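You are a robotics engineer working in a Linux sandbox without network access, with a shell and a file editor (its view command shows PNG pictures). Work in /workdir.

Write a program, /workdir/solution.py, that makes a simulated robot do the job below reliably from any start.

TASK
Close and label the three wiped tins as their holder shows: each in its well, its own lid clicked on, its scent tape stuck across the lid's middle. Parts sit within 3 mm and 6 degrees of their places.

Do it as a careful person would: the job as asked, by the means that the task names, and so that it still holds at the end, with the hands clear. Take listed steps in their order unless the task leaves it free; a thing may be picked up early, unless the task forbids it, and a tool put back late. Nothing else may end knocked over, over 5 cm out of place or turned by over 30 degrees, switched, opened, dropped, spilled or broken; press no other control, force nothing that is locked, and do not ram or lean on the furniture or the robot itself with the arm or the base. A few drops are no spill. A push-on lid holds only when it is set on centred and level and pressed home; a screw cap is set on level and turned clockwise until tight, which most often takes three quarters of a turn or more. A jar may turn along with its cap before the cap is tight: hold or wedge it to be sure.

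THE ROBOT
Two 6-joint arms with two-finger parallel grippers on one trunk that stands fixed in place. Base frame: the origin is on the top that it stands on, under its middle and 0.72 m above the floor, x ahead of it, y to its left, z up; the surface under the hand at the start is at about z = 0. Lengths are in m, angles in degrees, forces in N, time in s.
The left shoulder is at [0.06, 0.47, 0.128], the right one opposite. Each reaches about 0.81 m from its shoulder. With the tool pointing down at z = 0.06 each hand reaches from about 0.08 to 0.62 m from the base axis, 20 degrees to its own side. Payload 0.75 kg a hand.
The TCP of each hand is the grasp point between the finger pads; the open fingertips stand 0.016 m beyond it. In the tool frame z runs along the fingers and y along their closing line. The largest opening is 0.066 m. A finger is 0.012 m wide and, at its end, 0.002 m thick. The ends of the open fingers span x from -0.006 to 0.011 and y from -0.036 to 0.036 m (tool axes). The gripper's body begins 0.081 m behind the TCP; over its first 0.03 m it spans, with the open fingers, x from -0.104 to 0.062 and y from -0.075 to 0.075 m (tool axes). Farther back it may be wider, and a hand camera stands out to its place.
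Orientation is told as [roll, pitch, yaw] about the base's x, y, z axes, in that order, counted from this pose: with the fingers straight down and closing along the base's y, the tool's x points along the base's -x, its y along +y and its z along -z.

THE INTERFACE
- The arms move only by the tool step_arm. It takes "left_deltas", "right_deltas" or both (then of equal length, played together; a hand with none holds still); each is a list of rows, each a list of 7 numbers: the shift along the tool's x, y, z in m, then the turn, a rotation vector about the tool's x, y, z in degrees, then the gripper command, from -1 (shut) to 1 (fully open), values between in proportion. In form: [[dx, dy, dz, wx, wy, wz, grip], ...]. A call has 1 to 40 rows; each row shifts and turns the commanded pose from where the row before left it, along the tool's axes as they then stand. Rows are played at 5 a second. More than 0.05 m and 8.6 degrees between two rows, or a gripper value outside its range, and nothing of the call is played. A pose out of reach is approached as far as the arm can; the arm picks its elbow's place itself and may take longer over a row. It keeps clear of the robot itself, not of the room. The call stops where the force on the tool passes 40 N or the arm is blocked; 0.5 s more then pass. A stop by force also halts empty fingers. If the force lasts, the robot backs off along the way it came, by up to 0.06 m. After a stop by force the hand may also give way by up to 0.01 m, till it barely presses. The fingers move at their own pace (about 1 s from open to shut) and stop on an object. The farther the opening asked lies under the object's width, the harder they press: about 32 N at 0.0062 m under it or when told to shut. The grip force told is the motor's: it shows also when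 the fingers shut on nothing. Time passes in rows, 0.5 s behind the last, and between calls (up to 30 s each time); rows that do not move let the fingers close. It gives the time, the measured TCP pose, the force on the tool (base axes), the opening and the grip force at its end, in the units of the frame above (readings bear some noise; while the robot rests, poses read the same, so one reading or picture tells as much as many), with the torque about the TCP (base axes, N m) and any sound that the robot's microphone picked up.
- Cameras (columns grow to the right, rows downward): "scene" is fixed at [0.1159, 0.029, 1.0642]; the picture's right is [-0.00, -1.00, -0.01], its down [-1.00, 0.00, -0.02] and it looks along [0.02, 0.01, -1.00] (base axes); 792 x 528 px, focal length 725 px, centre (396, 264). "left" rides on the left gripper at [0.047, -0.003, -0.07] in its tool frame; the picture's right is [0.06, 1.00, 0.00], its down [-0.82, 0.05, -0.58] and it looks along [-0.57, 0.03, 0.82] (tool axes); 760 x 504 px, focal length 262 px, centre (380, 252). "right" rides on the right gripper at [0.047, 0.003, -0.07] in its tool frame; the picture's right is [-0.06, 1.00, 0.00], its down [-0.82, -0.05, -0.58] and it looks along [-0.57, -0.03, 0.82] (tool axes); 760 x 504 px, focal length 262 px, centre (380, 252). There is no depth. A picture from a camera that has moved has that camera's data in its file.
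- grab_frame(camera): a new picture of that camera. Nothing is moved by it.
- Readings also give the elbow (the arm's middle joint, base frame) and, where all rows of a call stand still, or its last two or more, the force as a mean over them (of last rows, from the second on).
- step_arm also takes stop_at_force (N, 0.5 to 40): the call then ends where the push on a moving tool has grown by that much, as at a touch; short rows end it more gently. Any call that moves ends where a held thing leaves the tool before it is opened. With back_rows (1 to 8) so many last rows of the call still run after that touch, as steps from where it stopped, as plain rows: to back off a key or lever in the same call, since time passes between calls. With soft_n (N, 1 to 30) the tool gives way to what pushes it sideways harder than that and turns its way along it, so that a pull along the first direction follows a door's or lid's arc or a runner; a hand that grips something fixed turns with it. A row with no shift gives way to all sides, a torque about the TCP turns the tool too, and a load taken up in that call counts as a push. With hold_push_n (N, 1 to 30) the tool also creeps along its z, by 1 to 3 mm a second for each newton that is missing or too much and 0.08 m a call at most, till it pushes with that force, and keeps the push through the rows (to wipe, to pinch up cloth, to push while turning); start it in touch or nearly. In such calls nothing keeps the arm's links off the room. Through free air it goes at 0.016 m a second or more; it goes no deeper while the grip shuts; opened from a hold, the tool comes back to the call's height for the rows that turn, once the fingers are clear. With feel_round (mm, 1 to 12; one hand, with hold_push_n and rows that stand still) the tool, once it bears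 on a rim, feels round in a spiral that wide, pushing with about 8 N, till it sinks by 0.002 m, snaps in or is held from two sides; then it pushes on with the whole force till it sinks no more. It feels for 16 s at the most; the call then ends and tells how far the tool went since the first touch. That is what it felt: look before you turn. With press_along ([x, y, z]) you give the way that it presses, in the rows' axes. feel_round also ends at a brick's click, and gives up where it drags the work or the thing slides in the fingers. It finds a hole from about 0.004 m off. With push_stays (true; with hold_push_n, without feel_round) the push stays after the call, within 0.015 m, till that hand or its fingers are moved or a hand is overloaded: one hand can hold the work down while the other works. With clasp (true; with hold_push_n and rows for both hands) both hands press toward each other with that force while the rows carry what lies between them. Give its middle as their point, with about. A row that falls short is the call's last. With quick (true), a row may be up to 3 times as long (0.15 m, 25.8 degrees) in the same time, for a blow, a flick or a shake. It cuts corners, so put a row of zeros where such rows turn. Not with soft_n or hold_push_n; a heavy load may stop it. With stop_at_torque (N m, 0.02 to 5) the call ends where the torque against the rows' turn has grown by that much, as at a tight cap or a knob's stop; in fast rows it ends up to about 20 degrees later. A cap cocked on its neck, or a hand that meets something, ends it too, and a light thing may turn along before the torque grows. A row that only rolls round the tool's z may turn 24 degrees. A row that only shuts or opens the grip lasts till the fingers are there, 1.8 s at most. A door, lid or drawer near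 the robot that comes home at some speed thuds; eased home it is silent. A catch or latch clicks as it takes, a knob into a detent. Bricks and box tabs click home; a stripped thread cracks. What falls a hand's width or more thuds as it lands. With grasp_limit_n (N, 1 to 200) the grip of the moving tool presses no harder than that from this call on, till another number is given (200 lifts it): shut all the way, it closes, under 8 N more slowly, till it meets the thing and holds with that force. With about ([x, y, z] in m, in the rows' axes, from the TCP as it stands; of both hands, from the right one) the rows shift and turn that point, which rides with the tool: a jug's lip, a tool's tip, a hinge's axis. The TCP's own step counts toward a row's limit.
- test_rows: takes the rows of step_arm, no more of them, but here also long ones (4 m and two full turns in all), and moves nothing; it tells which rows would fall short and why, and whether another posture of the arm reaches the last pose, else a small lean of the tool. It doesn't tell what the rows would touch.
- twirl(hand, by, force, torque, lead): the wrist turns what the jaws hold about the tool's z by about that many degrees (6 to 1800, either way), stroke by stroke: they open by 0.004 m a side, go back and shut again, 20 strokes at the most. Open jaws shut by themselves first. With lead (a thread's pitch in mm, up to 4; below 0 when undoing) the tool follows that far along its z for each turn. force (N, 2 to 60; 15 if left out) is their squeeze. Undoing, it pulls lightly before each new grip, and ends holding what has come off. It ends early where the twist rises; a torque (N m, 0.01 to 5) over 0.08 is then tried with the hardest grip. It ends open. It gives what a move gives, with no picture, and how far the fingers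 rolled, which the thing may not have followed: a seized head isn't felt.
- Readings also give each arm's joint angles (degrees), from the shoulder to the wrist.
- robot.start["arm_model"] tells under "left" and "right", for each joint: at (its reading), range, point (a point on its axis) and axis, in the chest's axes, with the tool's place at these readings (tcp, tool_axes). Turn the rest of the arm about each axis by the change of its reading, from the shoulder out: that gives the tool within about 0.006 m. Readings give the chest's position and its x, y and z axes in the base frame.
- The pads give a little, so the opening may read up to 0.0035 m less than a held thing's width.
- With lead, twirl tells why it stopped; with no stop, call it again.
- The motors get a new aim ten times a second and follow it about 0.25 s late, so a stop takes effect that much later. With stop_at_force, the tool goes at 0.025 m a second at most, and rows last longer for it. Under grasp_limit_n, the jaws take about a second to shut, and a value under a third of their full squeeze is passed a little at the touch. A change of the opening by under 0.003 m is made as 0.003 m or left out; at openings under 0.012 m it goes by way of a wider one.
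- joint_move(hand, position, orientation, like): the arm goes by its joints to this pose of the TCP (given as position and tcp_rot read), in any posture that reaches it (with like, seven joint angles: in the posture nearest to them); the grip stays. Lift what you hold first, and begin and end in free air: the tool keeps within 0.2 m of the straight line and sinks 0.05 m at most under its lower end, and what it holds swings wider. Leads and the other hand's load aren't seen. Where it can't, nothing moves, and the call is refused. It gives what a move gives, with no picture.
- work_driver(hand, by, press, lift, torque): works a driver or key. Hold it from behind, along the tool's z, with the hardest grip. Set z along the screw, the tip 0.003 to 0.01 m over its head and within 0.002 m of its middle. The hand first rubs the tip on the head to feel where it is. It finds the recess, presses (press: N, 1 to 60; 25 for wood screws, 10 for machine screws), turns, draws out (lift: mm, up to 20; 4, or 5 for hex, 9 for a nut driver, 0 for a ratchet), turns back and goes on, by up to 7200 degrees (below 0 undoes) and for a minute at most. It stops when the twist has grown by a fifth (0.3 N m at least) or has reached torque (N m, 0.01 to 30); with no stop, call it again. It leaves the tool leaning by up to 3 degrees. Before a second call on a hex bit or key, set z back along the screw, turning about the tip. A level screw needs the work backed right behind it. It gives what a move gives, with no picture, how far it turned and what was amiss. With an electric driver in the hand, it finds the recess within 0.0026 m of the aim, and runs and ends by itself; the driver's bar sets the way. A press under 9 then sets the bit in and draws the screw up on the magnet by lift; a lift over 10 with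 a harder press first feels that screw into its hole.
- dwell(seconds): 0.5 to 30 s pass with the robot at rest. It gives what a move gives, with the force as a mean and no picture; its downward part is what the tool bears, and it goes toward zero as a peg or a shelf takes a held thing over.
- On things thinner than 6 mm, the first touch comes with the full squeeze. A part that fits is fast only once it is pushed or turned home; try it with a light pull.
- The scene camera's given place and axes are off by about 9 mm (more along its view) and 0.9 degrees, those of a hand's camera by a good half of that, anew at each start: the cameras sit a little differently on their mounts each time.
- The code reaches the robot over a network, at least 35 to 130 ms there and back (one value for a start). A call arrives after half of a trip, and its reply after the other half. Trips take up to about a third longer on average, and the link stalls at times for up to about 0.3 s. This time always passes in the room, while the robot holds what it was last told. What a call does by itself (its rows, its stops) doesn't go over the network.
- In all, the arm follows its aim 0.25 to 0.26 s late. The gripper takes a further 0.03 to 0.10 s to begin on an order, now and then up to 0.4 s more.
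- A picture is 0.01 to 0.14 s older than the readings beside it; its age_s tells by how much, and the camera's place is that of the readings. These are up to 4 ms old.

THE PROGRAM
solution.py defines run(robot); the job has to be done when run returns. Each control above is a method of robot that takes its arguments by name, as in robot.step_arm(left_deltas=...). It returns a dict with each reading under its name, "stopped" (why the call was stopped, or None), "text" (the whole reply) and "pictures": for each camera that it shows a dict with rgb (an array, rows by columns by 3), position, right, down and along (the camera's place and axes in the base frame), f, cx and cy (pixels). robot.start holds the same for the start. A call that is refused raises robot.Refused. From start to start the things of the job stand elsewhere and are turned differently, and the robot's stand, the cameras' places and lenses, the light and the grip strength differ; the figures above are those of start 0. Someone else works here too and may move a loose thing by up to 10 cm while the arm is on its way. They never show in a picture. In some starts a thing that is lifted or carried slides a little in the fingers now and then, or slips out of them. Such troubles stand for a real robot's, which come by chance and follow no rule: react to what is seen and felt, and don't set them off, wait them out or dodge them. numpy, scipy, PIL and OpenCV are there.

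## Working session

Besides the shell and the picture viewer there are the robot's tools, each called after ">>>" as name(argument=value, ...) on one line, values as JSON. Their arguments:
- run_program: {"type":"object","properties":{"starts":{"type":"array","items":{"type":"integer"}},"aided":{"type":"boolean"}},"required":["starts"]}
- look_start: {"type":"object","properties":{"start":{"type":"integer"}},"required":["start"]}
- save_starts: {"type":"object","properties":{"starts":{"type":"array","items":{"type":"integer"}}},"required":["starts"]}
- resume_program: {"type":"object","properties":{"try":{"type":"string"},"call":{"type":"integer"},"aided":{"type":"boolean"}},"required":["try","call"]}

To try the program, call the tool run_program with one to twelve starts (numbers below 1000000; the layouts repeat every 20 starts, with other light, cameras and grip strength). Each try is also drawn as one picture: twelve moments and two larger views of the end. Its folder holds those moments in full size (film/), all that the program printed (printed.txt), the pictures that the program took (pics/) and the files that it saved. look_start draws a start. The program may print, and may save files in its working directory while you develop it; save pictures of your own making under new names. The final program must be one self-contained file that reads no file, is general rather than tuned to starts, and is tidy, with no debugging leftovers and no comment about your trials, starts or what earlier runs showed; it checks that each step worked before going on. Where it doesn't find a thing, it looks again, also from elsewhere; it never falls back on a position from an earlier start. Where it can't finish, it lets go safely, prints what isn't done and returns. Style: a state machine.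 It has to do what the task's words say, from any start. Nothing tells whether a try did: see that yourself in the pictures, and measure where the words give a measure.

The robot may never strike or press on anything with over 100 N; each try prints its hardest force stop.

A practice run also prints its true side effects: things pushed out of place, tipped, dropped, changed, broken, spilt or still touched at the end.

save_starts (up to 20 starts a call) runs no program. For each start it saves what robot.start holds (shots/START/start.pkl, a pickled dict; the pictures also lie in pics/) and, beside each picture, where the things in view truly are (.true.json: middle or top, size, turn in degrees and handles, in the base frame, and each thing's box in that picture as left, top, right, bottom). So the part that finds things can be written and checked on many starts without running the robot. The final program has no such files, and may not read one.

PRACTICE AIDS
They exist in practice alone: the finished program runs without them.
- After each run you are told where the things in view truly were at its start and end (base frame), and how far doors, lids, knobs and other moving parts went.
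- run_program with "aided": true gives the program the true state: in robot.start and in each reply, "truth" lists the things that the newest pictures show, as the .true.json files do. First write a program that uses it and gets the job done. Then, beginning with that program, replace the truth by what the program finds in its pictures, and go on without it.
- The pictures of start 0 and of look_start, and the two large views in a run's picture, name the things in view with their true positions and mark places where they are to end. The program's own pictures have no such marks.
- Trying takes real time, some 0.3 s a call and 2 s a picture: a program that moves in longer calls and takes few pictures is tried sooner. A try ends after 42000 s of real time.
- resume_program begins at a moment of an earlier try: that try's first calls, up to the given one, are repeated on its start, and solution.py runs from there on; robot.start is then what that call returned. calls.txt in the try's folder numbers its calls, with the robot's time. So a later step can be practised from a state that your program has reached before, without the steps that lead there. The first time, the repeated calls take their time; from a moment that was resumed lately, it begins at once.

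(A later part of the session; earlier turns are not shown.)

```bash
cd /workdir && cat src/p1_geom.py src/p3_arm.py
```

```text
"""Close and label three tins as their holder shows.

The left hand seats each tin and clicks its lid on, the right hand brings the tape, and the left hand rubs it down.
The arms' readings are some millimetres and degrees off, so every fine move is made from a hand camera's picture:
edge models of the things are fitted to it, and a Kalman filter learns the arms' errors along with the things' places.
"""
import collections
import itertools

import cv2
import numpy as np
from scipy.spatial.transform import Rotation

UP = np.array([0.0, 0.0, 1.0])
DOWNWARD = np.diag([-1.0, 1.0, -1.0])      # tool axes with the fingers straight down
TIP = np.array([0.0032, 0.0, 0.016])       # middle of the fingertips, from the TCP
OPEN = 0.066
TRAVEL = 0.1                               # height of the left fingertips on the way, when empty
CLEAR = 0.125                              # height of the fingertips that clears the block too
CARRY = 0.062                              # height of a carried tin's or lid's bottom

HOLDER_TOP, HOLDER_HALF = 0.022, (0.125, 0.05)
WELL_X, WELL_Y, WELL_RADIUS, WELL_FLOOR = (-0.08, 0.0, 0.08), 0.0127, 0.0293, 0.010
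LEGEND_X, LEGEND_Y = 0.1228, (-0.0477, -0.0233)
DOT_X, DOT_Y = -0.0277, -0.0355            # a legend's colour dot, from its well's x
TRAY_FLOOR = 0.004
TIN_TOP, LID_TOP = 0.048, 0.050            # of a tin in its well, open and closed
NECK_RADIUS = 0.0275
BLOCK_TOP = 0.0703
TAPE_LENGTH, TAPE_WIDTH = 0.048, 0.018


class Trouble(Exception):
    """A step didn't work; the message says how."""


# ---------------------------------------------------------------- geometry

def turn(vector):
    return Rotation.from_rotvec(vector).as_matrix()


def about(axis, degrees):
    return Rotation.from_euler(axis, degrees, degrees=True).as_matrix()


def rotvec(matrix):
    return Rotation.from_matrix(matrix).as_rotvec()


def skew(v):
    return np.array([[0, -v[2], v[1]], [v[2], 0, -v[0]], [-v[1], v[0], 0]])


def norm(v):
    return float(np.linalg.norm(v))


def orthonormal(columns):
    u, _, vt = np.linalg.svd(np.array(columns, float).T)
    return u @ vt


class Pose:
    """A position and axes. A twist is a shift and a rotation vector about the position, both in the outer frame."""

    def __init__(self, p=(0, 0, 0), R=np.eye(3)):
        self.p, self.R = np.array(p, float), np.array(R, float)

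    def __matmul__(self, other):
        return Pose(self.p + self.R @ other.p, self.R @ other.R)

    def __call__(self, points):
        return np.asarray(points, float) @ self.R.T + self.p

    def inverse(self):
        return Pose(-self.R.T @ self.p, self.R.T)

    def shifted(self, shift):
        return Pose(self.p + shift, self.R)

    def twisted(self, twist):
        return Pose(self.p + twist[:3], turn(twist[3:]) @ self.R)

    def twist_to(self, other):
        return np.r_[other.p - self.p, rotvec(other.R @ self.R.T)]

    @property
    def yaw(self):
        return float(np.degrees(np.arctan2(self.R[1, 0], self.R[0, 0])))

    @property
    def tilt(self):
        return float(np.degrees(np.arccos(np.clip(self.R[2, 2], -1, 1))))


def flat(x, y, z, yaw=0.0):
    return Pose((x, y, z), about("z", yaw))


def hand_at(tips, axes):
    """The TCP's pose that puts the fingertips there."""
    return Pose(tips, axes) @ Pose(-TIP)


def downward(yaw=0.0, pitch=0.0, roll=0.0):
    return about("xyz", [roll, pitch, yaw]) @ DOWNWARD


class Chain:
    """An arm's kinematics, from its six joints to the TCP."""

    def __init__(self, model, chest):
        self.used = [i for i, axis in enumerate(model["axis"]) if np.any(axis)]
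        axes = np.array(model["axis"])[self.used]
        self.axes = axes / np.linalg.norm(axes, axis=1, keepdims=True)
        self.points = np.array(model["point"])[self.used] + chest
        self.rest = np.radians(model["at"])[self.used]
        self.limits = np.radians(model["range"])[self.used].T
        self.tool = Pose(np.array(model["tcp"]) + chest, orthonormal(model["tool_axes"]))

    def forward(self, q):
        """The TCP's pose, its Jacobian, and the joints' places."""
        link, axes, points = Pose(), [], []
        for axis, point, R in zip(self.axes, self.points, turn(self.axes * (q - self.rest)[:, None])):
            axes.append(link.R @ axis)
            points.append(link(point))
            link = link @ Pose(point - R @ point, R)
        tcp, axes, points = link @ self.tool, np.array(axes), np.array(points)
        return tcp, np.vstack([np.cross(axes, tcp.p - points).T, axes.T]), points

    def inverse(self, goal, q):
        """The joints nearest to q for that pose of the TCP, and the error left."""
        for _ in range(40):
            tcp, J, _ = self.forward(q)
            error = tcp.twist_to(goal)
            if norm(error) < 1e-6:
                break
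            step = np.linalg.solve(J.T @ J + 1e-5 * np.eye(6), J.T @ error)
            q = q + step / max(1.0, np.abs(step).max() / 0.3)
        return q, norm(error)
# ---------------------------------------------------------------- what is believed

class Belief:
    """An extended Kalman filter over each arm's errors and each thing's place (x, y, z, yaw in degrees).

    An arm's errors are six joint offsets, a shift of its base, and a twist of its tool.
    """
    ARM_SIGMA = np.r_[np.radians([1.5, 0.4, 0.4, 3, 3, 3]), 0.01, 0.01, 0.002, [0.0007] * 3, np.radians([0.25] * 3)]
    ARM_DRIFT = np.r_[np.radians([0.03] * 6), [0.0001] * 3, [0.00002] * 3, np.radians([0.01] * 3)]

    def __init__(self):
        self.mean, self.covariance, self.index = np.zeros(0), np.zeros((0, 0)), {}

    def __getitem__(self, name):
        return self.mean[self.index[name]]

    def set(self, name, mean, sigma):
        if name not in self.index:
            self.index[name] = np.arange(len(mean)) + len(self.mean)
            self.mean, self.covariance = np.pad(self.mean, (0, len(mean))), np.pad(self.covariance, (0, len(mean)))
        own = self.index[name]
        self.mean[own] = mean
        self.covariance[own, :] = self.covariance[:, own] = 0
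        self.covariance[own, own] = np.square(sigma)

    def put(self, name, pose, shift, height, yaw=10.0):
        self.set(name, [*pose.p, pose.yaw], [shift, shift, height, yaw])

    def loosen(self, name, sigma):
        self.covariance[self.index[name], self.index[name]] += np.square(sigma)

    def pose(self, name):
        return flat(*self[name])

    def update(self, view, name, seen, information):
        """Take in that a hand's view shows the thing at that pose, unless that is too surprising."""
        arm, own = view.arm, np.r_[self.index[view.arm.side], self.index[name]]

        def miss(state):
            camera = arm.true_pose(view.q, state[:-4]) @ arm.mount
            return (view.camera @ camera.inverse() @ flat(*state[-4:])).twist_to(seen)

        mean = self.mean
        for _ in range(3):
            error = miss(mean[own])
            H = np.array([error - miss(mean[own] + step) for step in 1e-6 * np.eye(len(own))]).T / 1e-6
            error = error + H @ (mean - self.mean)[own]
            cross = self.covariance[:, own] @ H.T
            weight = np.linalg.solve(np.eye(6) + information @ H @ cross[own], information)
            mean = self.mean + cross @ weight @ error
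        self.surprise = float(np.sqrt(max(error @ weight @ error, 0)))
        if self.surprise > 6:
            return False
        covariance = self.covariance - cross @ weight @ cross.T
        self.mean, self.covariance = mean, (covariance + covariance.T) / 2
        view.camera = arm.true_pose(view.q, self[arm.side]) @ arm.mount
        return True


# ---------------------------------------------------------------- an arm

class Arm:
    """Moves a hand to true poses. It plans in the joints, and leads each joint by what its friction and load hold back."""

    def __init__(self, robot, side, belief):
        self.robot, self.side, self.belief = robot, side, belief
        self.chain = Chain(robot.start["arm_model"][side], np.array(robot.start["chest position"]))
        belief.set(side, np.zeros(len(Belief.ARM_SIGMA)), Belief.ARM_SIGMA)
        self.other, self.mount, self.opening, self.snapped = None, None, OPEN, False
        self.more_sag, self.more_friction = np.zeros(6), np.zeros(6)
        self.take(robot.start)
        self.aim, self.anchored = self.q + self.lead(self.q, 0), False

    def take(self, reply):
        """Keep the readings of a reply."""
        self.reply = reply
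        self.read = Pose(reply[self.side + "_position"], about("xyz", reply[self.side + "_tcp_rot"]) @ DOWNWARD)
        self.q = self.chain.inverse(self.read, np.radians(reply[self.side + "_joint angles"])[self.chain.used])[0]
        self.width = reply[self.side + "_width"]
        self.snapped |= "snap" in reply["text"]

    def true_pose(self, q, errors):
        return self.chain.forward(q + errors[:6])[0].shifted(errors[6:9]) @ Pose().twisted(errors[9:])

    @property
    def pose(self):
        return self.true_pose(self.q, self.belief[self.side])

    def facing(self, point):
        """A level frame at the point, with its x away from the shoulder.

        Moves in its xz plane are the truest: they leave the arm's turning joints at rest.
        """
        x, y, _ = point - self.chain.points[0]
        return flat(*point, np.degrees(np.arctan2(y, x)))

    def joints_for(self, goal, near):
        """The joint readings at which the TCP truly has that pose; None if it is out of reach."""
        errors = self.belief[self.side]
        q, miss = self.chain.inverse((goal @ Pose().twisted(errors[9:]).inverse()).shifted(-errors[6:9]), near + errors[:6])
        q = q - errors[:6]
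        margin = np.radians([2, 2, 8, 2, 2, 2])
        return q if miss < 1e-4 and np.all((q > self.chain.limits[0] + margin) & (q < self.chain.limits[1] - margin)) else None

    def lead(self, q, way):
        """How far a command must lie beyond the joints; way is +1 or -1 for those that move, 0 for those that rest."""
        tcp, J, points = self.chain.forward(q)
        lever = np.cross(J[3:, 1], points[4] - points[1] + 0.3 * (tcp.p - points[4]))[2]
        sag = np.radians([0, 0.17 + 3.2 * lever, -0.38, 0, -0.05, 0])
        friction = np.radians([0.14, 0.07 + 2.22 * abs(lever), 0.36, 0.15, 0.2, 0.19])
        return sag + self.more_sag + (friction + self.more_friction) * way

    def rows_to(self, aims):
        """The rows of step_arm that take the command through these joints."""
        rows, here = [], self.chain.forward(self.aim)[0]
        for aim in aims:
            there = self.chain.forward(aim)[0]
            twist = here.twist_to(there)
            count = int(max(norm(twist[:3]) / 0.049, np.degrees(norm(twist[3:])) / 8.4)) + 1
            for _ in range(count):
                local = np.r_[twist[:3] @ here.R, np.degrees(twist[3:] @ here.R)] / count
                rows.append([*map(float, local), 2 * self.opening / OPEN - 1])
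                here = here.twisted(twist / count)
        return rows

    def play(self, aims):
        """Send the command through these joints; tell whether it got through."""
        rows = self.rows_to(aims)
        for first in range(0, len(rows), 40):
            reply = self.robot.step_arm(**{self.side + "_deltas": rows[first:first + 40]})
            for arm in (self, self.other):
                arm.take(reply)
                if reply["stopped"]:      # the robot then commands both hands to where they are
                    arm.aim, arm.anchored = arm.q, False
            if reply["stopped"]:
                return False
        self.aim = aims[-1]
        return True

    def path(self, goals, pace):
        """The joints along straight lines through the goals, pace metres apart."""
        joints, here = [self.q], self.pose
        for goal in goals:
            twist = here.twist_to(goal)
            count = int(max(norm(twist[:3]), 0.3 * norm(twist[3:])) / pace) + 1
            for step in range(1, count + 1):
                joints.append(self.joints_for(here.twisted(twist * step / count), joints[-1]))
                if joints[-1] is None:
                    raise Trouble(f"the {self.side} hand can't reach {goal.p.round(2).tolist()}")
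            here = goal
        return joints[1:]

    def reaches(self, *goals):
        """Whether the hand can go through these nearby poses without meeting the robot's own body."""
        try:
            rows = self.rows_to([q + self.lead(q, 0) for q in self.path(goals, 0.1)])
            return "fall short" not in self.robot.test_rows(**{self.side + "_deltas": rows})["text"]
        except (Trouble, self.robot.Refused):
            return False

    def awkwardness(self, goals):
        """How near a path comes to the trunk, to the wrist's singularity and to full stretch; infinite if out of reach."""
        try:
            joints = self.path(goals, 0.06)
        except Trouble:
            return np.inf
        worst = 0
        for q in joints:
            tcp, _, points = self.chain.forward(q)
            links = [points[3] + share * (points[4] - points[3]) for share in (0, 0.5, 1)]
            body = tcp([(x, 0, z) for x, z in ((0, -0.15), (0, -0.1), (-0.07, -0.11), (0.03, -0.1))])
            trunk = min(norm(point[:2]) for point in [*links, *body])
            wrist, elbow = np.degrees(abs(q[4])), np.degrees(q[2])
            worst = max(worst, 200 * max(0.115 - trunk, 0) + 0.2 * max(22 - wrist, 0) + 0.05 * max(42 - elbow, 0))
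        return worst

    def move(self, *goals, pace=0.03, learn=False):
        """Go along straight lines through the goals, pace metres a row; in free air, learn from what the joints miss."""
        aims, at, way = [], self.q, np.zeros(6)
        for q in self.path(goals, pace):
            moving = abs(q - at) > np.radians(0.06)
            way, at = np.where(moving, np.sign(q - at), way), np.where(moving, q, at)
            aims.append(q + self.lead(q, way))
        if not self.play(aims + aims[-1:]):
            raise Trouble(f"the {self.side} hand was stopped: {self.reply['stopped']}")
        if learn:
            miss = (q - self.q) * abs(way)
            self.more_sag = np.clip(self.more_sag + 0.35 * miss, -0.012, 0.012)
            self.more_friction = np.clip(self.more_friction + 0.12 * miss * way, -0.002, 0.006)

    def travel(self, *goals):
        """Move through free air, and check the arrival: the robot may cut a command short to keep clear of itself."""
        for _ in range(2):
            self.move(*goals)
            if norm(self.pose.p - goals[-1].p) < 0.01:
                return
            self.aim, goals = self.q + self.lead(self.q, 0), goals[-1:]
            self.anchor()
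        raise Trouble(f"the {self.side} hand doesn't get to {goals[0].p.round(2).tolist()}")

    def park(self, out=0.42):
        """Go to the side, turning the hand the way that the wrist's limits allow."""
        self.rise(CLEAR)
        goal = hand_at((0.24, out if self.side == "left" else -out, 0.2), DOWNWARD)
        halfway = self.chain.forward((self.q + self.chain.inverse(goal, self.chain.rest)[0]) / 2)[0]
        self.travel(Pose((self.pose.p + goal.p) / 2, halfway.R), goal)

    def settle(self, goal, within=0.0006):
        """Correct the hand's place until it is within so many metres of the goal."""
        for _ in range(6):
            miss = self.pose.twist_to(goal)
            if norm(miss[:3]) < within and norm(miss[3:]) < 20 * within:
                return
            self.move(goal, pace=0.015, learn=True)
        if norm(self.pose.p - goal.p) > 8 * within:
            self.more_sag, self.more_friction, self.anchored = np.zeros(6), np.zeros(6), False
            raise Trouble(f"something keeps the {self.side} hand from {goal.p.round(2).tolist()}")

    def rise(self, height):
        """Go straight up until the fingertips are that high."""
        lift = height - self.pose(TIP)[2]
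        if lift > 0.003:
            self.move(self.pose.shifted(UP * min(lift, 0.015)), pace=0.008)
        if lift > 0.018:
            self.move(self.pose.shifted(UP * (lift - 0.015)))
        if not self.anchored:
            self.anchor()

    def grip(self, opening):
        self.opening = opening
        self.play([self.aim] * 4)

    def anchor(self):
        """In free air, make the command known again after the robot has changed it."""
        aim = self.q + self.lead(self.q, 0)
        goal = self.chain.forward(aim)[0]
        angles = Rotation.from_matrix(goal.R @ DOWNWARD).as_euler("xyz", degrees=True)
        try:
            self.take(self.robot.joint_move(hand=self.side, position=goal.p.tolist(), orientation=angles.tolist(),
                                            like=self.reply[self.side + "_joint angles"]))
            self.aim, self.anchored = aim, not self.reply["stopped"]
        except self.robot.Refused:
            self.anchored = False
```

```bash
cd /workdir && cat src/p4_scene.py; cat dev/dbg.py; cat dev/R.py
```

```text
# ---------------------------------------------------------------- finding the things

LOOK_MIDDLE = Pose((0.004, 0, 0))      # of the part of a tape that the fingers leave in view


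class HandView(View):
    """A new picture of a hand's camera."""

    def __init__(self, arm):
        self.picture = arm.robot.grab_frame(camera=arm.side)["pictures"][arm.side]
        super().__init__(self.picture)
        self.arm, self.q, self.width = arm, arm.q, arm.width
        arm.belief.loosen(arm.side, Belief.ARM_DRIFT)
        if arm.mount:
            self.place()

    def place(self):
        """Put the camera where it is believed to have been, and mask the fingers."""
        tcp = self.arm.true_pose(self.q, self.arm.belief[self.arm.side])
        self.camera = tcp @ self.arm.mount
        for side in (-1, 1):
            self.hide(tcp(finger_body(side, self.width)), 4)


class Scene:
    """Finds the things and keeps the belief about them. A tin, lid or tape is named by its kind and its well's number."""

    def __init__(self, robot, belief, left, right):
        self.robot, self.belief, self.left, self.right = robot, belief, left, right
        self.filled, self.on_block = set(), {0, 1, 2}
        self.colours, self.words, self.tape_looks = {}, {}, {}

    def look_down(self, arm, spot, height, axes=DOWNWARD):
        """A view of a spot from above, with the fingertips that high; the hand leans as far as the reach calls for."""
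        tips = np.array([np.clip(spot[0] + 0.02, 0.16, 0.38), spot[1], height])
        outward = (tips - arm.chain.points[1]) * (1, 1, 0)
        outward /= norm(outward)
        for lean in np.radians(np.arange(0, 50, 8)):
            goal = hand_at(tips - outward * 0.1 * np.tan(lean), turn(np.cross(outward, UP) * lean) @ axes)
            if arm.awkwardness([goal]) < 0.2:
                break
        arm.travel(goal)
        return HandView(arm)

    def overhead(self):
        return View(self.robot.grab_frame(camera="scene")["pictures"]["scene"])

    def well(self, number, height):
        return Pose(self.belief.pose("holder")((WELL_X[number], WELL_Y, height - HOLDER_TOP)))

    def take_in(self, view, name, fit, shift, share, tilt):
        """Update the belief by a fit; a thing that isn't where it was believed to be is taken to have been moved."""
        information = degraded(fit, view.camera, shift, share, tilt)
        if self.belief.update(view, name, fit.pose, information):
            return True
        self.belief.loosen(name, (0.1, 0.1, 0, 40))
        return self.belief.update(view, name, fit.pose, information)

    # the holder

    def fit_holder(self, view, pose, sigma, reaches):
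        """Fit those of the holder's edges that the tins in its wells don't hide."""
        points, camera = HOLDER_EDGES.points, pose.inverse()(view.camera.p)
        clear = np.ones(len(points), bool)
        for number, height in itertools.product(self.filled, (0, 0.01, 0.02, 0.03)):
            crossing = points + (camera - points) * height / camera[2]
            clear &= np.hypot(crossing[:, 0] - WELL_X[number], crossing[:, 1] - WELL_Y) > 0.032
        return view.fit(HOLDER_EDGES[clear], pose, sigma, reaches)

    def search_holder(self, view, guess, reach, yaws, step, unsure):
        """The best fit of the holder within reach of the guess, or None."""
        to_legend, fits = Pose((0, DOT_Y, 0)), []
        for _, legend in search_plan(view, legend_template(step), guess @ to_legend, reach, yaws, step, 3):
            pose = legend @ to_legend.inverse()
            pixels = max(4, 3 * step / view.pixel_size(pose.p))
            sigma = spread(0.03, 0.03, 5, 8) if unsure else spread(0.01, 0.001, 0.5, 4)
            for scale in (0.93, 1, 1.07) if unsure else (1,):
                start = Pose(view.camera.p + (pose.p - view.camera.p) * scale, pose.R)
                fits.append(self.fit_holder(view, start, sigma, (pixels, 0.7 * pixels, 4, 3, 2)))
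        return max((fit for fit in fits if fit.quality > 0.6 and fit.visible > 100), key=lambda fit: fit.agreeing, default=None)

    def find_holder(self):
        fit = self.search_holder(self.overhead(), flat(0.27, 0.05, HOLDER_TOP), 0.3, range(0, 360, 4), 0.004, True)
        if fit:
            ray = fit.pose.p - self.robot.start["pictures"]["scene"]["position"]
            place = fit.pose.p + ray * (HOLDER_TOP - fit.pose.p[2]) / ray[2]
            self.belief.put("holder", flat(*place, fit.pose.yaw), 0.025, 0.0001, 3)
        return fit is not None

    def see_holder(self, view, reach, unsure=False):
        """Measure the holder in a hand's view, searching that far round; unsure says that the camera's pose is rough."""
        believed = self.belief.pose("holder")
        sigma = spread(0.005, 0.005, 2, 2) if unsure else spread(0.005, 0.001, 0.5, 2)
        fits = [self.fit_holder(view, believed, sigma, reaches) for reaches in ((4, 3, 2), (14, 9, 6, 4, 3, 2))]
        fit = max(fits, key=lambda fit: fit.agreeing)
        if fit.quality < 0.8:
            turns = round(100 * reach) * 4
            other = self.search_holder(view, believed, reach, range(-turns, turns + 1, 4), 0.003, unsure)
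            fit = other if other and other.quality > fit.quality else fit
        return fit.quality > 0.6 and fit.visible > 40 and self.take_in(view, "holder", fit, 0.00015, 0.002, 0.2)

    def calibrate(self, arm):
        """Find the hand camera's place on the hand, and the arm's errors, from several views of the holder."""
        side, views, seen = 1 if arm is self.left else -1, [], 0
        stands = [((0.01, 0.04), (0, 8, 0)), ((-0.02, 0.06), (-60, 0, -15)), ((-0.04, 0.02), (0, -15, -10))]
        for height in (0.17, 0.2, 0.15):
            for (x, y), (yaw, pitch, roll) in stands:
                spot = self.belief.pose("holder").p + (x, side * y, 0)
                views.append(self.look_down(arm, spot, height, downward(side * yaw, pitch, side * roll)))
            arm.mount = arm.mount or calibrate_mount([view.picture for view in views], arm.read, arm.width)
            while arm.mount and views:
                view = views.pop(0)
                view.place()
                seen += self.see_holder(view, 0.06, unsure=True)
            if seen >= 3:
                return
        raise Trouble(f"the {arm.side} camera doesn't make out its fingers and the holder")

    def read_legend(self):
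        """Note the colour and the word that the holder shows for each well."""
        for number, x in enumerate(WELL_X):
            for yaw in (0, -45, 45):
                view = self.look_down(self.left, self.belief.pose("holder")((x, DOT_Y, 0)), 0.1, downward(yaw))
                if self.see_holder(view, 0.12):
                    dot, word = (self.belief.pose("holder") @ Pose((x + along, DOT_Y, 0)) for along in (DOT_X, 0.0125))
                    if view.plan(word, 0.04, 0.01, 0.002)[1].all():
                        self.colours["dot", number] = colour_at([view], dot, 0.005)
                        self.words[number] = word_at(view, word, 0.0285, 0.0105)
                        break
            else:
                raise Trouble("the holder's legend can't be read")

    # tins and lids

    def scan(self, centre):
        """Nine views of the region round a point."""
        shifts = [(x, y * way) for x, way in ((-0.07, 1), (-0.01, -1), (0.05, 1)) for y in (-0.09, 0, 0.09)]
        return [self.look_down(self.left, np.add(centre[:2], shift), 0.16) for shift in shifts]

    def rounds_in(self, views, kind, centre, floors):
        """Score, pose and colour of the tins or lids that three of the views agree on."""
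        found, part = [], PARTS[kind]
        for floor in floors:
            frame = flat(*centre[:2], floor + part.height)
            scores = np.array([cv2.dilate(ring_scores(view, frame, part.ring, 0.2, 0.001), np.ones((3, 3))) for view in views])
            for score, place in peaks_of(cv2.GaussianBlur(np.sort(scores, 0)[-3:].mean(0), (0, 0), 1), 14, 10):
                pose, (column, row) = frame @ Pose((*place * 0.001, 0)), place.astype(int) + len(scores[0]) // 2
                best = [views[i] for i in np.argsort(scores[:, row, column])[-3:]]
                fits = [view.fit(part.ring, pose, spread(0.002, 0.001, 0.7, 1), (3, 2, 2)) for view in best]
                found.append(((score + np.mean([fit.agreeing / max(fit.visible, 45) for fit in fits])) / 2, pose))
        return [(score, pose, colour_at(views, pose, 0.014)) for score, pose in best_apart(found, 6, 0.03) if score > 0.45]

    def find_tins_and_lids(self):
        """Find three tins and three lids that stand together, and match their colours with the legend's."""
        dots = np.array([self.colours["dot", number] for number in range(3)])

        def merit(three):
            scores, poses, colours = zip(*three)
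            places, off = np.array([pose.p for pose in poses]), np.array(colours) - dots
            return sum(scores) - 2 * norm(places - places.mean(0)) - 0.5 * norm(off - off.mean(0))

        for centre in ((0.28, 0.39), (0.24, 0.3), (0.3, 0.5), (0.3, 0.15)):
            views = self.scan(centre)
            for kind in PARTS:
                found = self.rounds_in(views, kind, centre, (TRAY_FLOOR, 0))
                three = max(itertools.permutations(found, 3), key=merit, default=None)
                if three and merit(three) > 1 and (kind, 0) not in self.colours:
                    for number, (_, pose, colour) in enumerate(three):
                        self.belief.put((kind, number), pose, 0.003, 0.001)
                        self.colours[kind, number] = colour
            if all((kind, 0) in self.colours for kind in PARTS):
                return
        raise Trouble("three tins and three lids of the legend's colours aren't to be found")

    def find_again(self, name):
        """Search for a tin or lid that was moved or fell."""
        kind, last = name[0], self.belief.pose(name).p
        others = [self.belief.pose((kind, number)).p for number in range(3) if number != name[1]]
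        floors = (0, TRAY_FLOOR, WELL_FLOOR, 0.016, HOLDER_TOP, 0.028, 0.034, 0.04, 0.046)
        for centre in (last, (0.28, 0.39), self.belief.pose("holder").p, (0.2, 0.25)):
            found = [(score - 4 * max(norm((pose.p - last)[:2]) - 0.12, 0) - 0.1 * norm(colour - self.colours[name]), pose)
                     for score, pose, colour in self.rounds_in(self.scan(centre), kind, centre, floors)
                     if all(norm((pose.p - other)[:2]) > 0.02 for other in others)]
            for score, pose in best_apart(found, 1, 0):
                if score > 0.45:
                    return self.belief.put(name, pose, 0.003, 0.002)
        raise Trouble(f"the {kind} isn't to be found")

    def see_round(self, view, name, reach):
        """Measure a tin or lid within reach of its believed place; the fit, or None if it isn't there."""
        ring, believed = PARTS[name[0]].ring, Pose(self.belief.pose(name).p)
        score, place = peaks_of(ring_scores(view, believed, ring, reach, 0.0007), 1, 3)[0]
        fit = fit_ring(view, ring, believed.shifted((*place * 0.0007, 0)))
        return fit if score > 0.4 and fit.quality > 0.45 and self.take_in(view, name, fit, 0.0002, 0.01, 30) else None

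    def see_in_well(self, view, name, height, unsure=0.0005):
        """Measure a tin or lid that should be at that height in its well; the fit, or None if it isn't there."""
        self.belief.put(name, self.well(name[1], height), 0.003, unsure)
        return self.see_round(view, name, 0.008)

    def see_held(self, view, kind, held):
        """The pose in the hand of the tin or lid that was last seen to have this one; None if it is gone."""
        ring, camera, view.camera = PARTS[kind].ring, view.camera, view.arm.mount
        starts = [held.shifted(UP * slide) for slide in (-0.003, 0, 0.003, 0.006)]
        starts = [start @ Pose((*peaks_of(ring_scores(view, start, ring, 0.012, 0.0007), 1, 3)[0][1] * 0.0007, 0)) for start in starts]
        sigma = np.r_[0.004, 0.001, 0.002, np.radians([1, 4, 1])]
        fit = max((view.fit(ring, start, sigma, (6, 4, 3, 2), held) for start in starts), key=lambda fit: fit.agreeing)
        view.camera = camera
        return fit.pose if fit.quality > 0.35 else None

    # tapes

    def find_tapes(self, numbers):
        """Find the tapes for these wells on the block, and tell them apart by their words."""
        def tapes_in(view, spot, reach, step):
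            return search_plan(view, tape_template(step), flat(*spot[:2], BLOCK_TOP), reach, range(-60, 61, 10), step, 6)

        spots = [pose.p for _, pose in tapes_in(self.overhead(), (0.25, -0.12), 0.28, 0.0015)]
        middle = np.median(spots[:len(numbers)], 0)
        for spot in [middle + (ahead, 0, 0) for ahead in (0, 0.035, -0.035)] + spots:
            view = self.look_down(self.right, spot, 0.15)
            fits = [view.fit(TAPE_EDGES, pose, spread(0.004, 0.002, 1, 6), (5, 3, 2))
                    for score, pose in tapes_in(view, spot, 0.13, 0.001) if score > 0.7]
            tapes = [(fit, word_at(view, fit.pose, 0.0225, 0.0075)) for fit in fits if fit.quality > 0.6 and fit.visible > 90]
            matches = itertools.permutations(tapes, len(numbers))
            best = max(matches, default=(), key=lambda match: sum(
                word_likeness(self.words[number], word) for number, (_, word) in zip(numbers, match)))
            for number, (fit, word) in zip(numbers, best):
                self.belief.put(("tape", number), flat(*fit.pose.p[:2], BLOCK_TOP, fit.pose.yaw), 0.005, 0.0003, 3)
                self.take_in(view, ("tape", number), fit, 0.0002, 0.01, 3)
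                self.words[number] = word
                self.tape_looks["tape", number] = shade_and_warmth(view.plan(fit.pose @ LOOK_MIDDLE, 0.019, 0.008, 0.0005)[0])
            if best:
                return
        raise Trouble("the tapes aren't to be found")

    def see_tape(self, view, name, reaches):
        """Measure a tape on the block, and check that it looks more like this tape than like the others."""
        fit = view.fit(TAPE_EDGES, self.belief.pose(name), spread(0.006, 0.001, 0.5, 4), reaches)
        likeness = {other: search_plan(view, look, fit.pose @ LOOK_MIDDLE, 0.002, [0], 0.0005)[0][0]
                    for other, look in self.tape_looks.items()}
        return fit.quality > 0.6 and max(likeness, key=likeness.get) == name and self.take_in(view, name, fit, 0.0002, 0.01, 3)

    def track_tape(self, view, name, guess, sigma):
        """The pose of a tape that has left the block, by its look and its free edges; None if it isn't near the guess."""
        score, pose = search_plan(view, self.tape_looks[name], guess @ LOOK_MIDDLE, 0.012, range(-30, 31, 3), 0.0005)[0]
        seen = TAPE_EDGES[TAPE_EDGES.points[:, 0] > -0.012]
        camera, frame = view.camera, pose @ LOOK_MIDDLE.inverse()
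        view.camera = frame.inverse() @ camera
        fit = view.fit(seen, Pose(), sigma, (4, 3, 2))
        view.camera = camera
        return frame @ fit.pose if score > 0.5 else None
# ---- debugging wrapper (dev only)
import pickle, sys
np.set_printoptions(precision=1,suppress=True,linewidth=200)
U=np.array([1e3,1e3,1e3,57.3,57.3,57.3])
class D: n=0; truth=None; log=None; job=None; seen={}; calls=0; t=0
def log(*a): print(f'[{D.calls} {D.t:.0f}s]',*a,file=D.log,flush=True)
def _things(name):
    T=D.truth or []; T=T['things'] if isinstance(T,dict) else T
    return [t for t in T if t['name']==name]
LABEL={'tin':'wiped tin','lid':'push lid','tape':'scent tape','holder':'tin holder'}
def near(kind,p):
    T=_things(LABEL[kind])
    if not T: return ''
    t=min(T,key=lambda t:norm((np.array(t['centre'])-p)[:2])); return f"T{np.array(t['centre'])*1e3} z{t['foot_top_z']} tilt{t['tilt']} yaw{t['yaw']}"
class Spy:
    def __init__(s,r): s.r=r; s.start=r.start; s.Refused=r.Refused
    def __getattr__(s,k):
        def f(**kw):
            r=getattr(s.r,k)(**kw); D.calls+=1; D.t=r.get('t',D.t)
            if k=='grab_frame': D.truth=r.get('truth')
            ex=[l for l in r['text'].split('\n') if 'heard' in l]
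            if r.get('stopped') or ex: log('!!',k,r.get('stopped'),ex)
            return r
        return f
def wrap(cls,name,show):
    f=getattr(cls,name)
    def g(s,*a,**k):
        r=f(s,*a,**k); show(s,r,*a,**k); return r
    g.__name__=name; setattr(cls,name,g)
def dumpview(v,r,arm):
    fr=sys._getframe(2); names=[]
    while fr:
        if type(fr.f_locals.get('self')).__name__ in ('Job','Scene') and fr.f_code.co_name not in ('run','look_down','g'): names.append(fr.f_code.co_name)
        fr=fr.f_back
    tag='_'.join(names[::-1][:2]); J=D.job
    pic=dict(v.picture); pic['rgb']=cv2.imencode('.png',np.ascontiguousarray(pic['rgb']))[1]
    pickle.dump(dict(pic=pic,cam=vars(v.camera),tool=vars(arm.pose),width=arm.width,truth=D.truth,q=arm.q,side=arm.side,mount=arm.mount and vars(arm.mount),name=J.name,held=J.held and vars(J.held),other=vars(J.right.pose),belief={k:J.belief[k] for k in J.belief.index}),open(f'{D.n:03d}_{tag}.pkl','wb')); log('view',D.n,tag); D.n+=1
wrap(HandView,'__init__',dumpview)
_fit=View.fit
def fit(s,*a,**k):
    D.last=_fit(s,*a,**k); D.fits=getattr(D,'fits',[])[-3:]+[D.last]; fr=sys._getframe(1)
    if fr.f_code.co_name=='lower':
        L=fr.f_locals; R=about('z',D.job.azimuth); log('  bent h %.1f'%((L['tape'].p-L['middle'])[2]*1e3),'guess',(a[1].p-L['middle'])@R*1e3,'seen',(D.last.pose.p-L['middle'])@R*1e3,'yaw %.1f q %.2f'%(D.last.pose.yaw-D.job.azimuth,D.last.quality))
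    return D.last
View.fit=fit
wrap(Belief,'update',lambda s,r,v,name,seen,info: log('  upd',name,r,'surprise %.1f'%s.surprise,s[name][:3]*1e3,near(name if name=='holder' else name[0],s[name][:3])))
wrap(Scene,'see_holder',lambda s,r,*a,**k: log('  holder',r,'q %.2f'%D.last.quality,D.last.visible))
wrap(Scene,'see_round',lambda s,r,v,name,*a: log('  round',name,bool(r),'q %.2f %.2f'%(D.fits[-2].quality,D.last.quality),D.last.visible,(r or D.last).pose.p*1e3,'tilt %.1f'%D.last.pose.tilt,near(name[0],D.last.pose.p)))
wrap(Scene,'see_tape',lambda s,r,v,name,reach: log('  tape',name,bool(r),'q %.2f'%D.last.quality,[round(search_plan(v,l,D.last.pose@LOOK_MIDDLE,.002,[0],.0005)[0][0],2) for l in s.tape_looks.values()]))
wrap(Scene,'see_held',lambda s,r,v,kind,held: log('  held',r and held.twist_to(r)*U,'q %.2f'%max(f.quality for f in D.fits),r and ((v.arm.pose@r).p*1e3),near(kind,v.arm.pose.p)))
wrap(Scene,'track_tape',lambda s,r,v,name,guess,sigma: log('  track',r and np.r_[guess.inverse()(r.p)*1e3,rotvec(guess.R.T@r.R)*57.3],'q %.2f'%D.last.quality,r and (r.p*1e3,round(r.tilt),round(r.yaw)),near('tape',guess.p),'lid',s.belief['lid',name[1]][:3]*1e3,near('lid',guess.p)))
wrap(Scene,'rounds_in',lambda s,r,views,kind,*a: log('  rounds',kind,*[f'\n      {x:.2f} {p.p*1e3} {np.round(c*10)}' for x,p,c in r]))
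wrap(Scene,'read_legend',lambda s,r: log('  dots',[np.round(s.colours['dot',i]*10) for i in range(3)]))
wrap(Scene,'calibrate',lambda s,r,arm: log('  cal',arm.side,np.degrees(s.belief[arm.side][:6]),s.belief[arm.side][6:9]*1e3))
wrap(Job,'laying_plan',lambda s,r,*a: log('  plan',r,'swing',s.swing))
wrap(Arm,'grip',lambda s,r,o: log('  grip',s.side,o,s.width,s.reply[s.side+'_gripper_force'],s.pose(TIP)*1e3))
_play=Arm.play
def play(s,aims):
    r=_play(s,aims); fr=sys._getframe(1)
    if fr.f_code.co_name=='push_on': log('  press %.3f'%fr.f_locals['depth'],s.reply['left_contact_force'],s.pose(TIP)*1e3)
    return r
Arm.play=play
wrap(Job,'grasp_angles',lambda s,r,t: log('  angles',r))
wrap(Job,'again',lambda s,r,st,why: log('AGAIN',why))
D.moves=[]
_move0=Arm.move
def move0(s,*goals,**k):
    q0=s.q; r=_move0(s,*goals,**k); fr=sys._getframe(1)
    D.moves.append((D.calls,s.side,fr.f_code.co_name,fr.f_lineno,q0,s.joints_for(goals[-1],s.q),s.q,s.aim,s.pose.twist_to(goals[-1]))); return r
Arm.move=move0
def state(name):
    f=getattr(Job,name)
    def g(s):
        if name!='choose': log('==',name,s.name); pickle.dump(snapshot(s),open(f'state_{D.calls:04d}_{name}.pkl','wb'))
        try: return f(s)
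        except Trouble as e: log('TROUBLE',name,e); raise
    g.__name__=name; setattr(Job,name,g)
def peek(name):
    f=getattr(Job,name)
    def g(s):
        r=f(s); HandView(s.left); p=s.belief['lid',s.name[1]][:3]; log('  peek',name,near('tape',p),near('lid',p),near('tin',p)); return r
    g.__name__=name; setattr(Job,name,g)
peek('lower'); peek('release')
def snapshot(J):
    P=lambda d,skip: {k:(('pose',vars(v)) if isinstance(v,Pose) else v) for k,v in d.items() if k not in skip and not callable(v) or isinstance(v,Pose)}
    return dict(job=P(vars(J),('robot','belief','left','right','scene')),belief=vars(J.belief),scene=P(vars(J.scene),('robot','belief','left','right')),left=P(vars(J.left),('robot','belief','chain','reply','other')),right=P(vars(J.right),('robot','belief','chain','reply','other')),model=J.robot.start['arm_model'],n=D.n,calls=D.calls)
for _n in STATES if 'STATES' in globals() else ('survey','choose','fetch','seat','cap','press','peel','lay','lower','pin','release','rub','inspect','put_back','back_off','stand_by','withdraw','finish'): state(_n)
def run(robot):
    D.log=open('log.txt','w'); R=globals().get('RESUME')
    if R: d=pickle.load(open(R,'rb')); robot.start['arm_model']=d['model']
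    D.job=J=Job(Spy(robot))
    if R:
        for o,k in ((J,'job'),(J.belief,'belief'),(J.scene,'scene'),(J.left,'left'),(J.right,'right')): vars(o).update({a:(Pose(**b[1]) if isinstance(b,tuple) and b and b[0]=='pose' else b) for a,b in d[k].items()})
        D.n,D.calls=d['n'],d['calls']; J.survey=getattr(J,R.split('/')[-1][11:-4])
    J.run(); pickle.dump(D.moves,open('moves.pkl','wb')); log('end',sorted(J.done),dict(J.failures))
# summary of runs: python3 dev/R.py 026 [more]
import glob,sys,re,pickle,numpy as np
for run in sys.argv[1:]:
  for d in sorted(glob.glob(f'/workdir/runs/{run}_*'),key=lambda d:int(d.split('start')[1])):
    L=open(d+'/log.txt').read().split('\n'); print('##',d.split('/')[-1],L[-2][:14],'done',L[-2].count("('")-L[-2].split('] {')[-1].count("('"),L[-2].split('] {')[-1][:-1])
    st=''
    for i,l in enumerate(L):
        if '== ' in l: st=l.split('== ')[1]
        if re.search('TROUBLE|AGAIN',l) or ('!!' in l and 'snap' not in l): print('   ',st,'|',l[:200])
        if 'track' in l and st.startswith(('rub','inspect')): print('    tape',l.split('track')[1][:42],re.findall(r'T\[[^\]]*\]',l))
```

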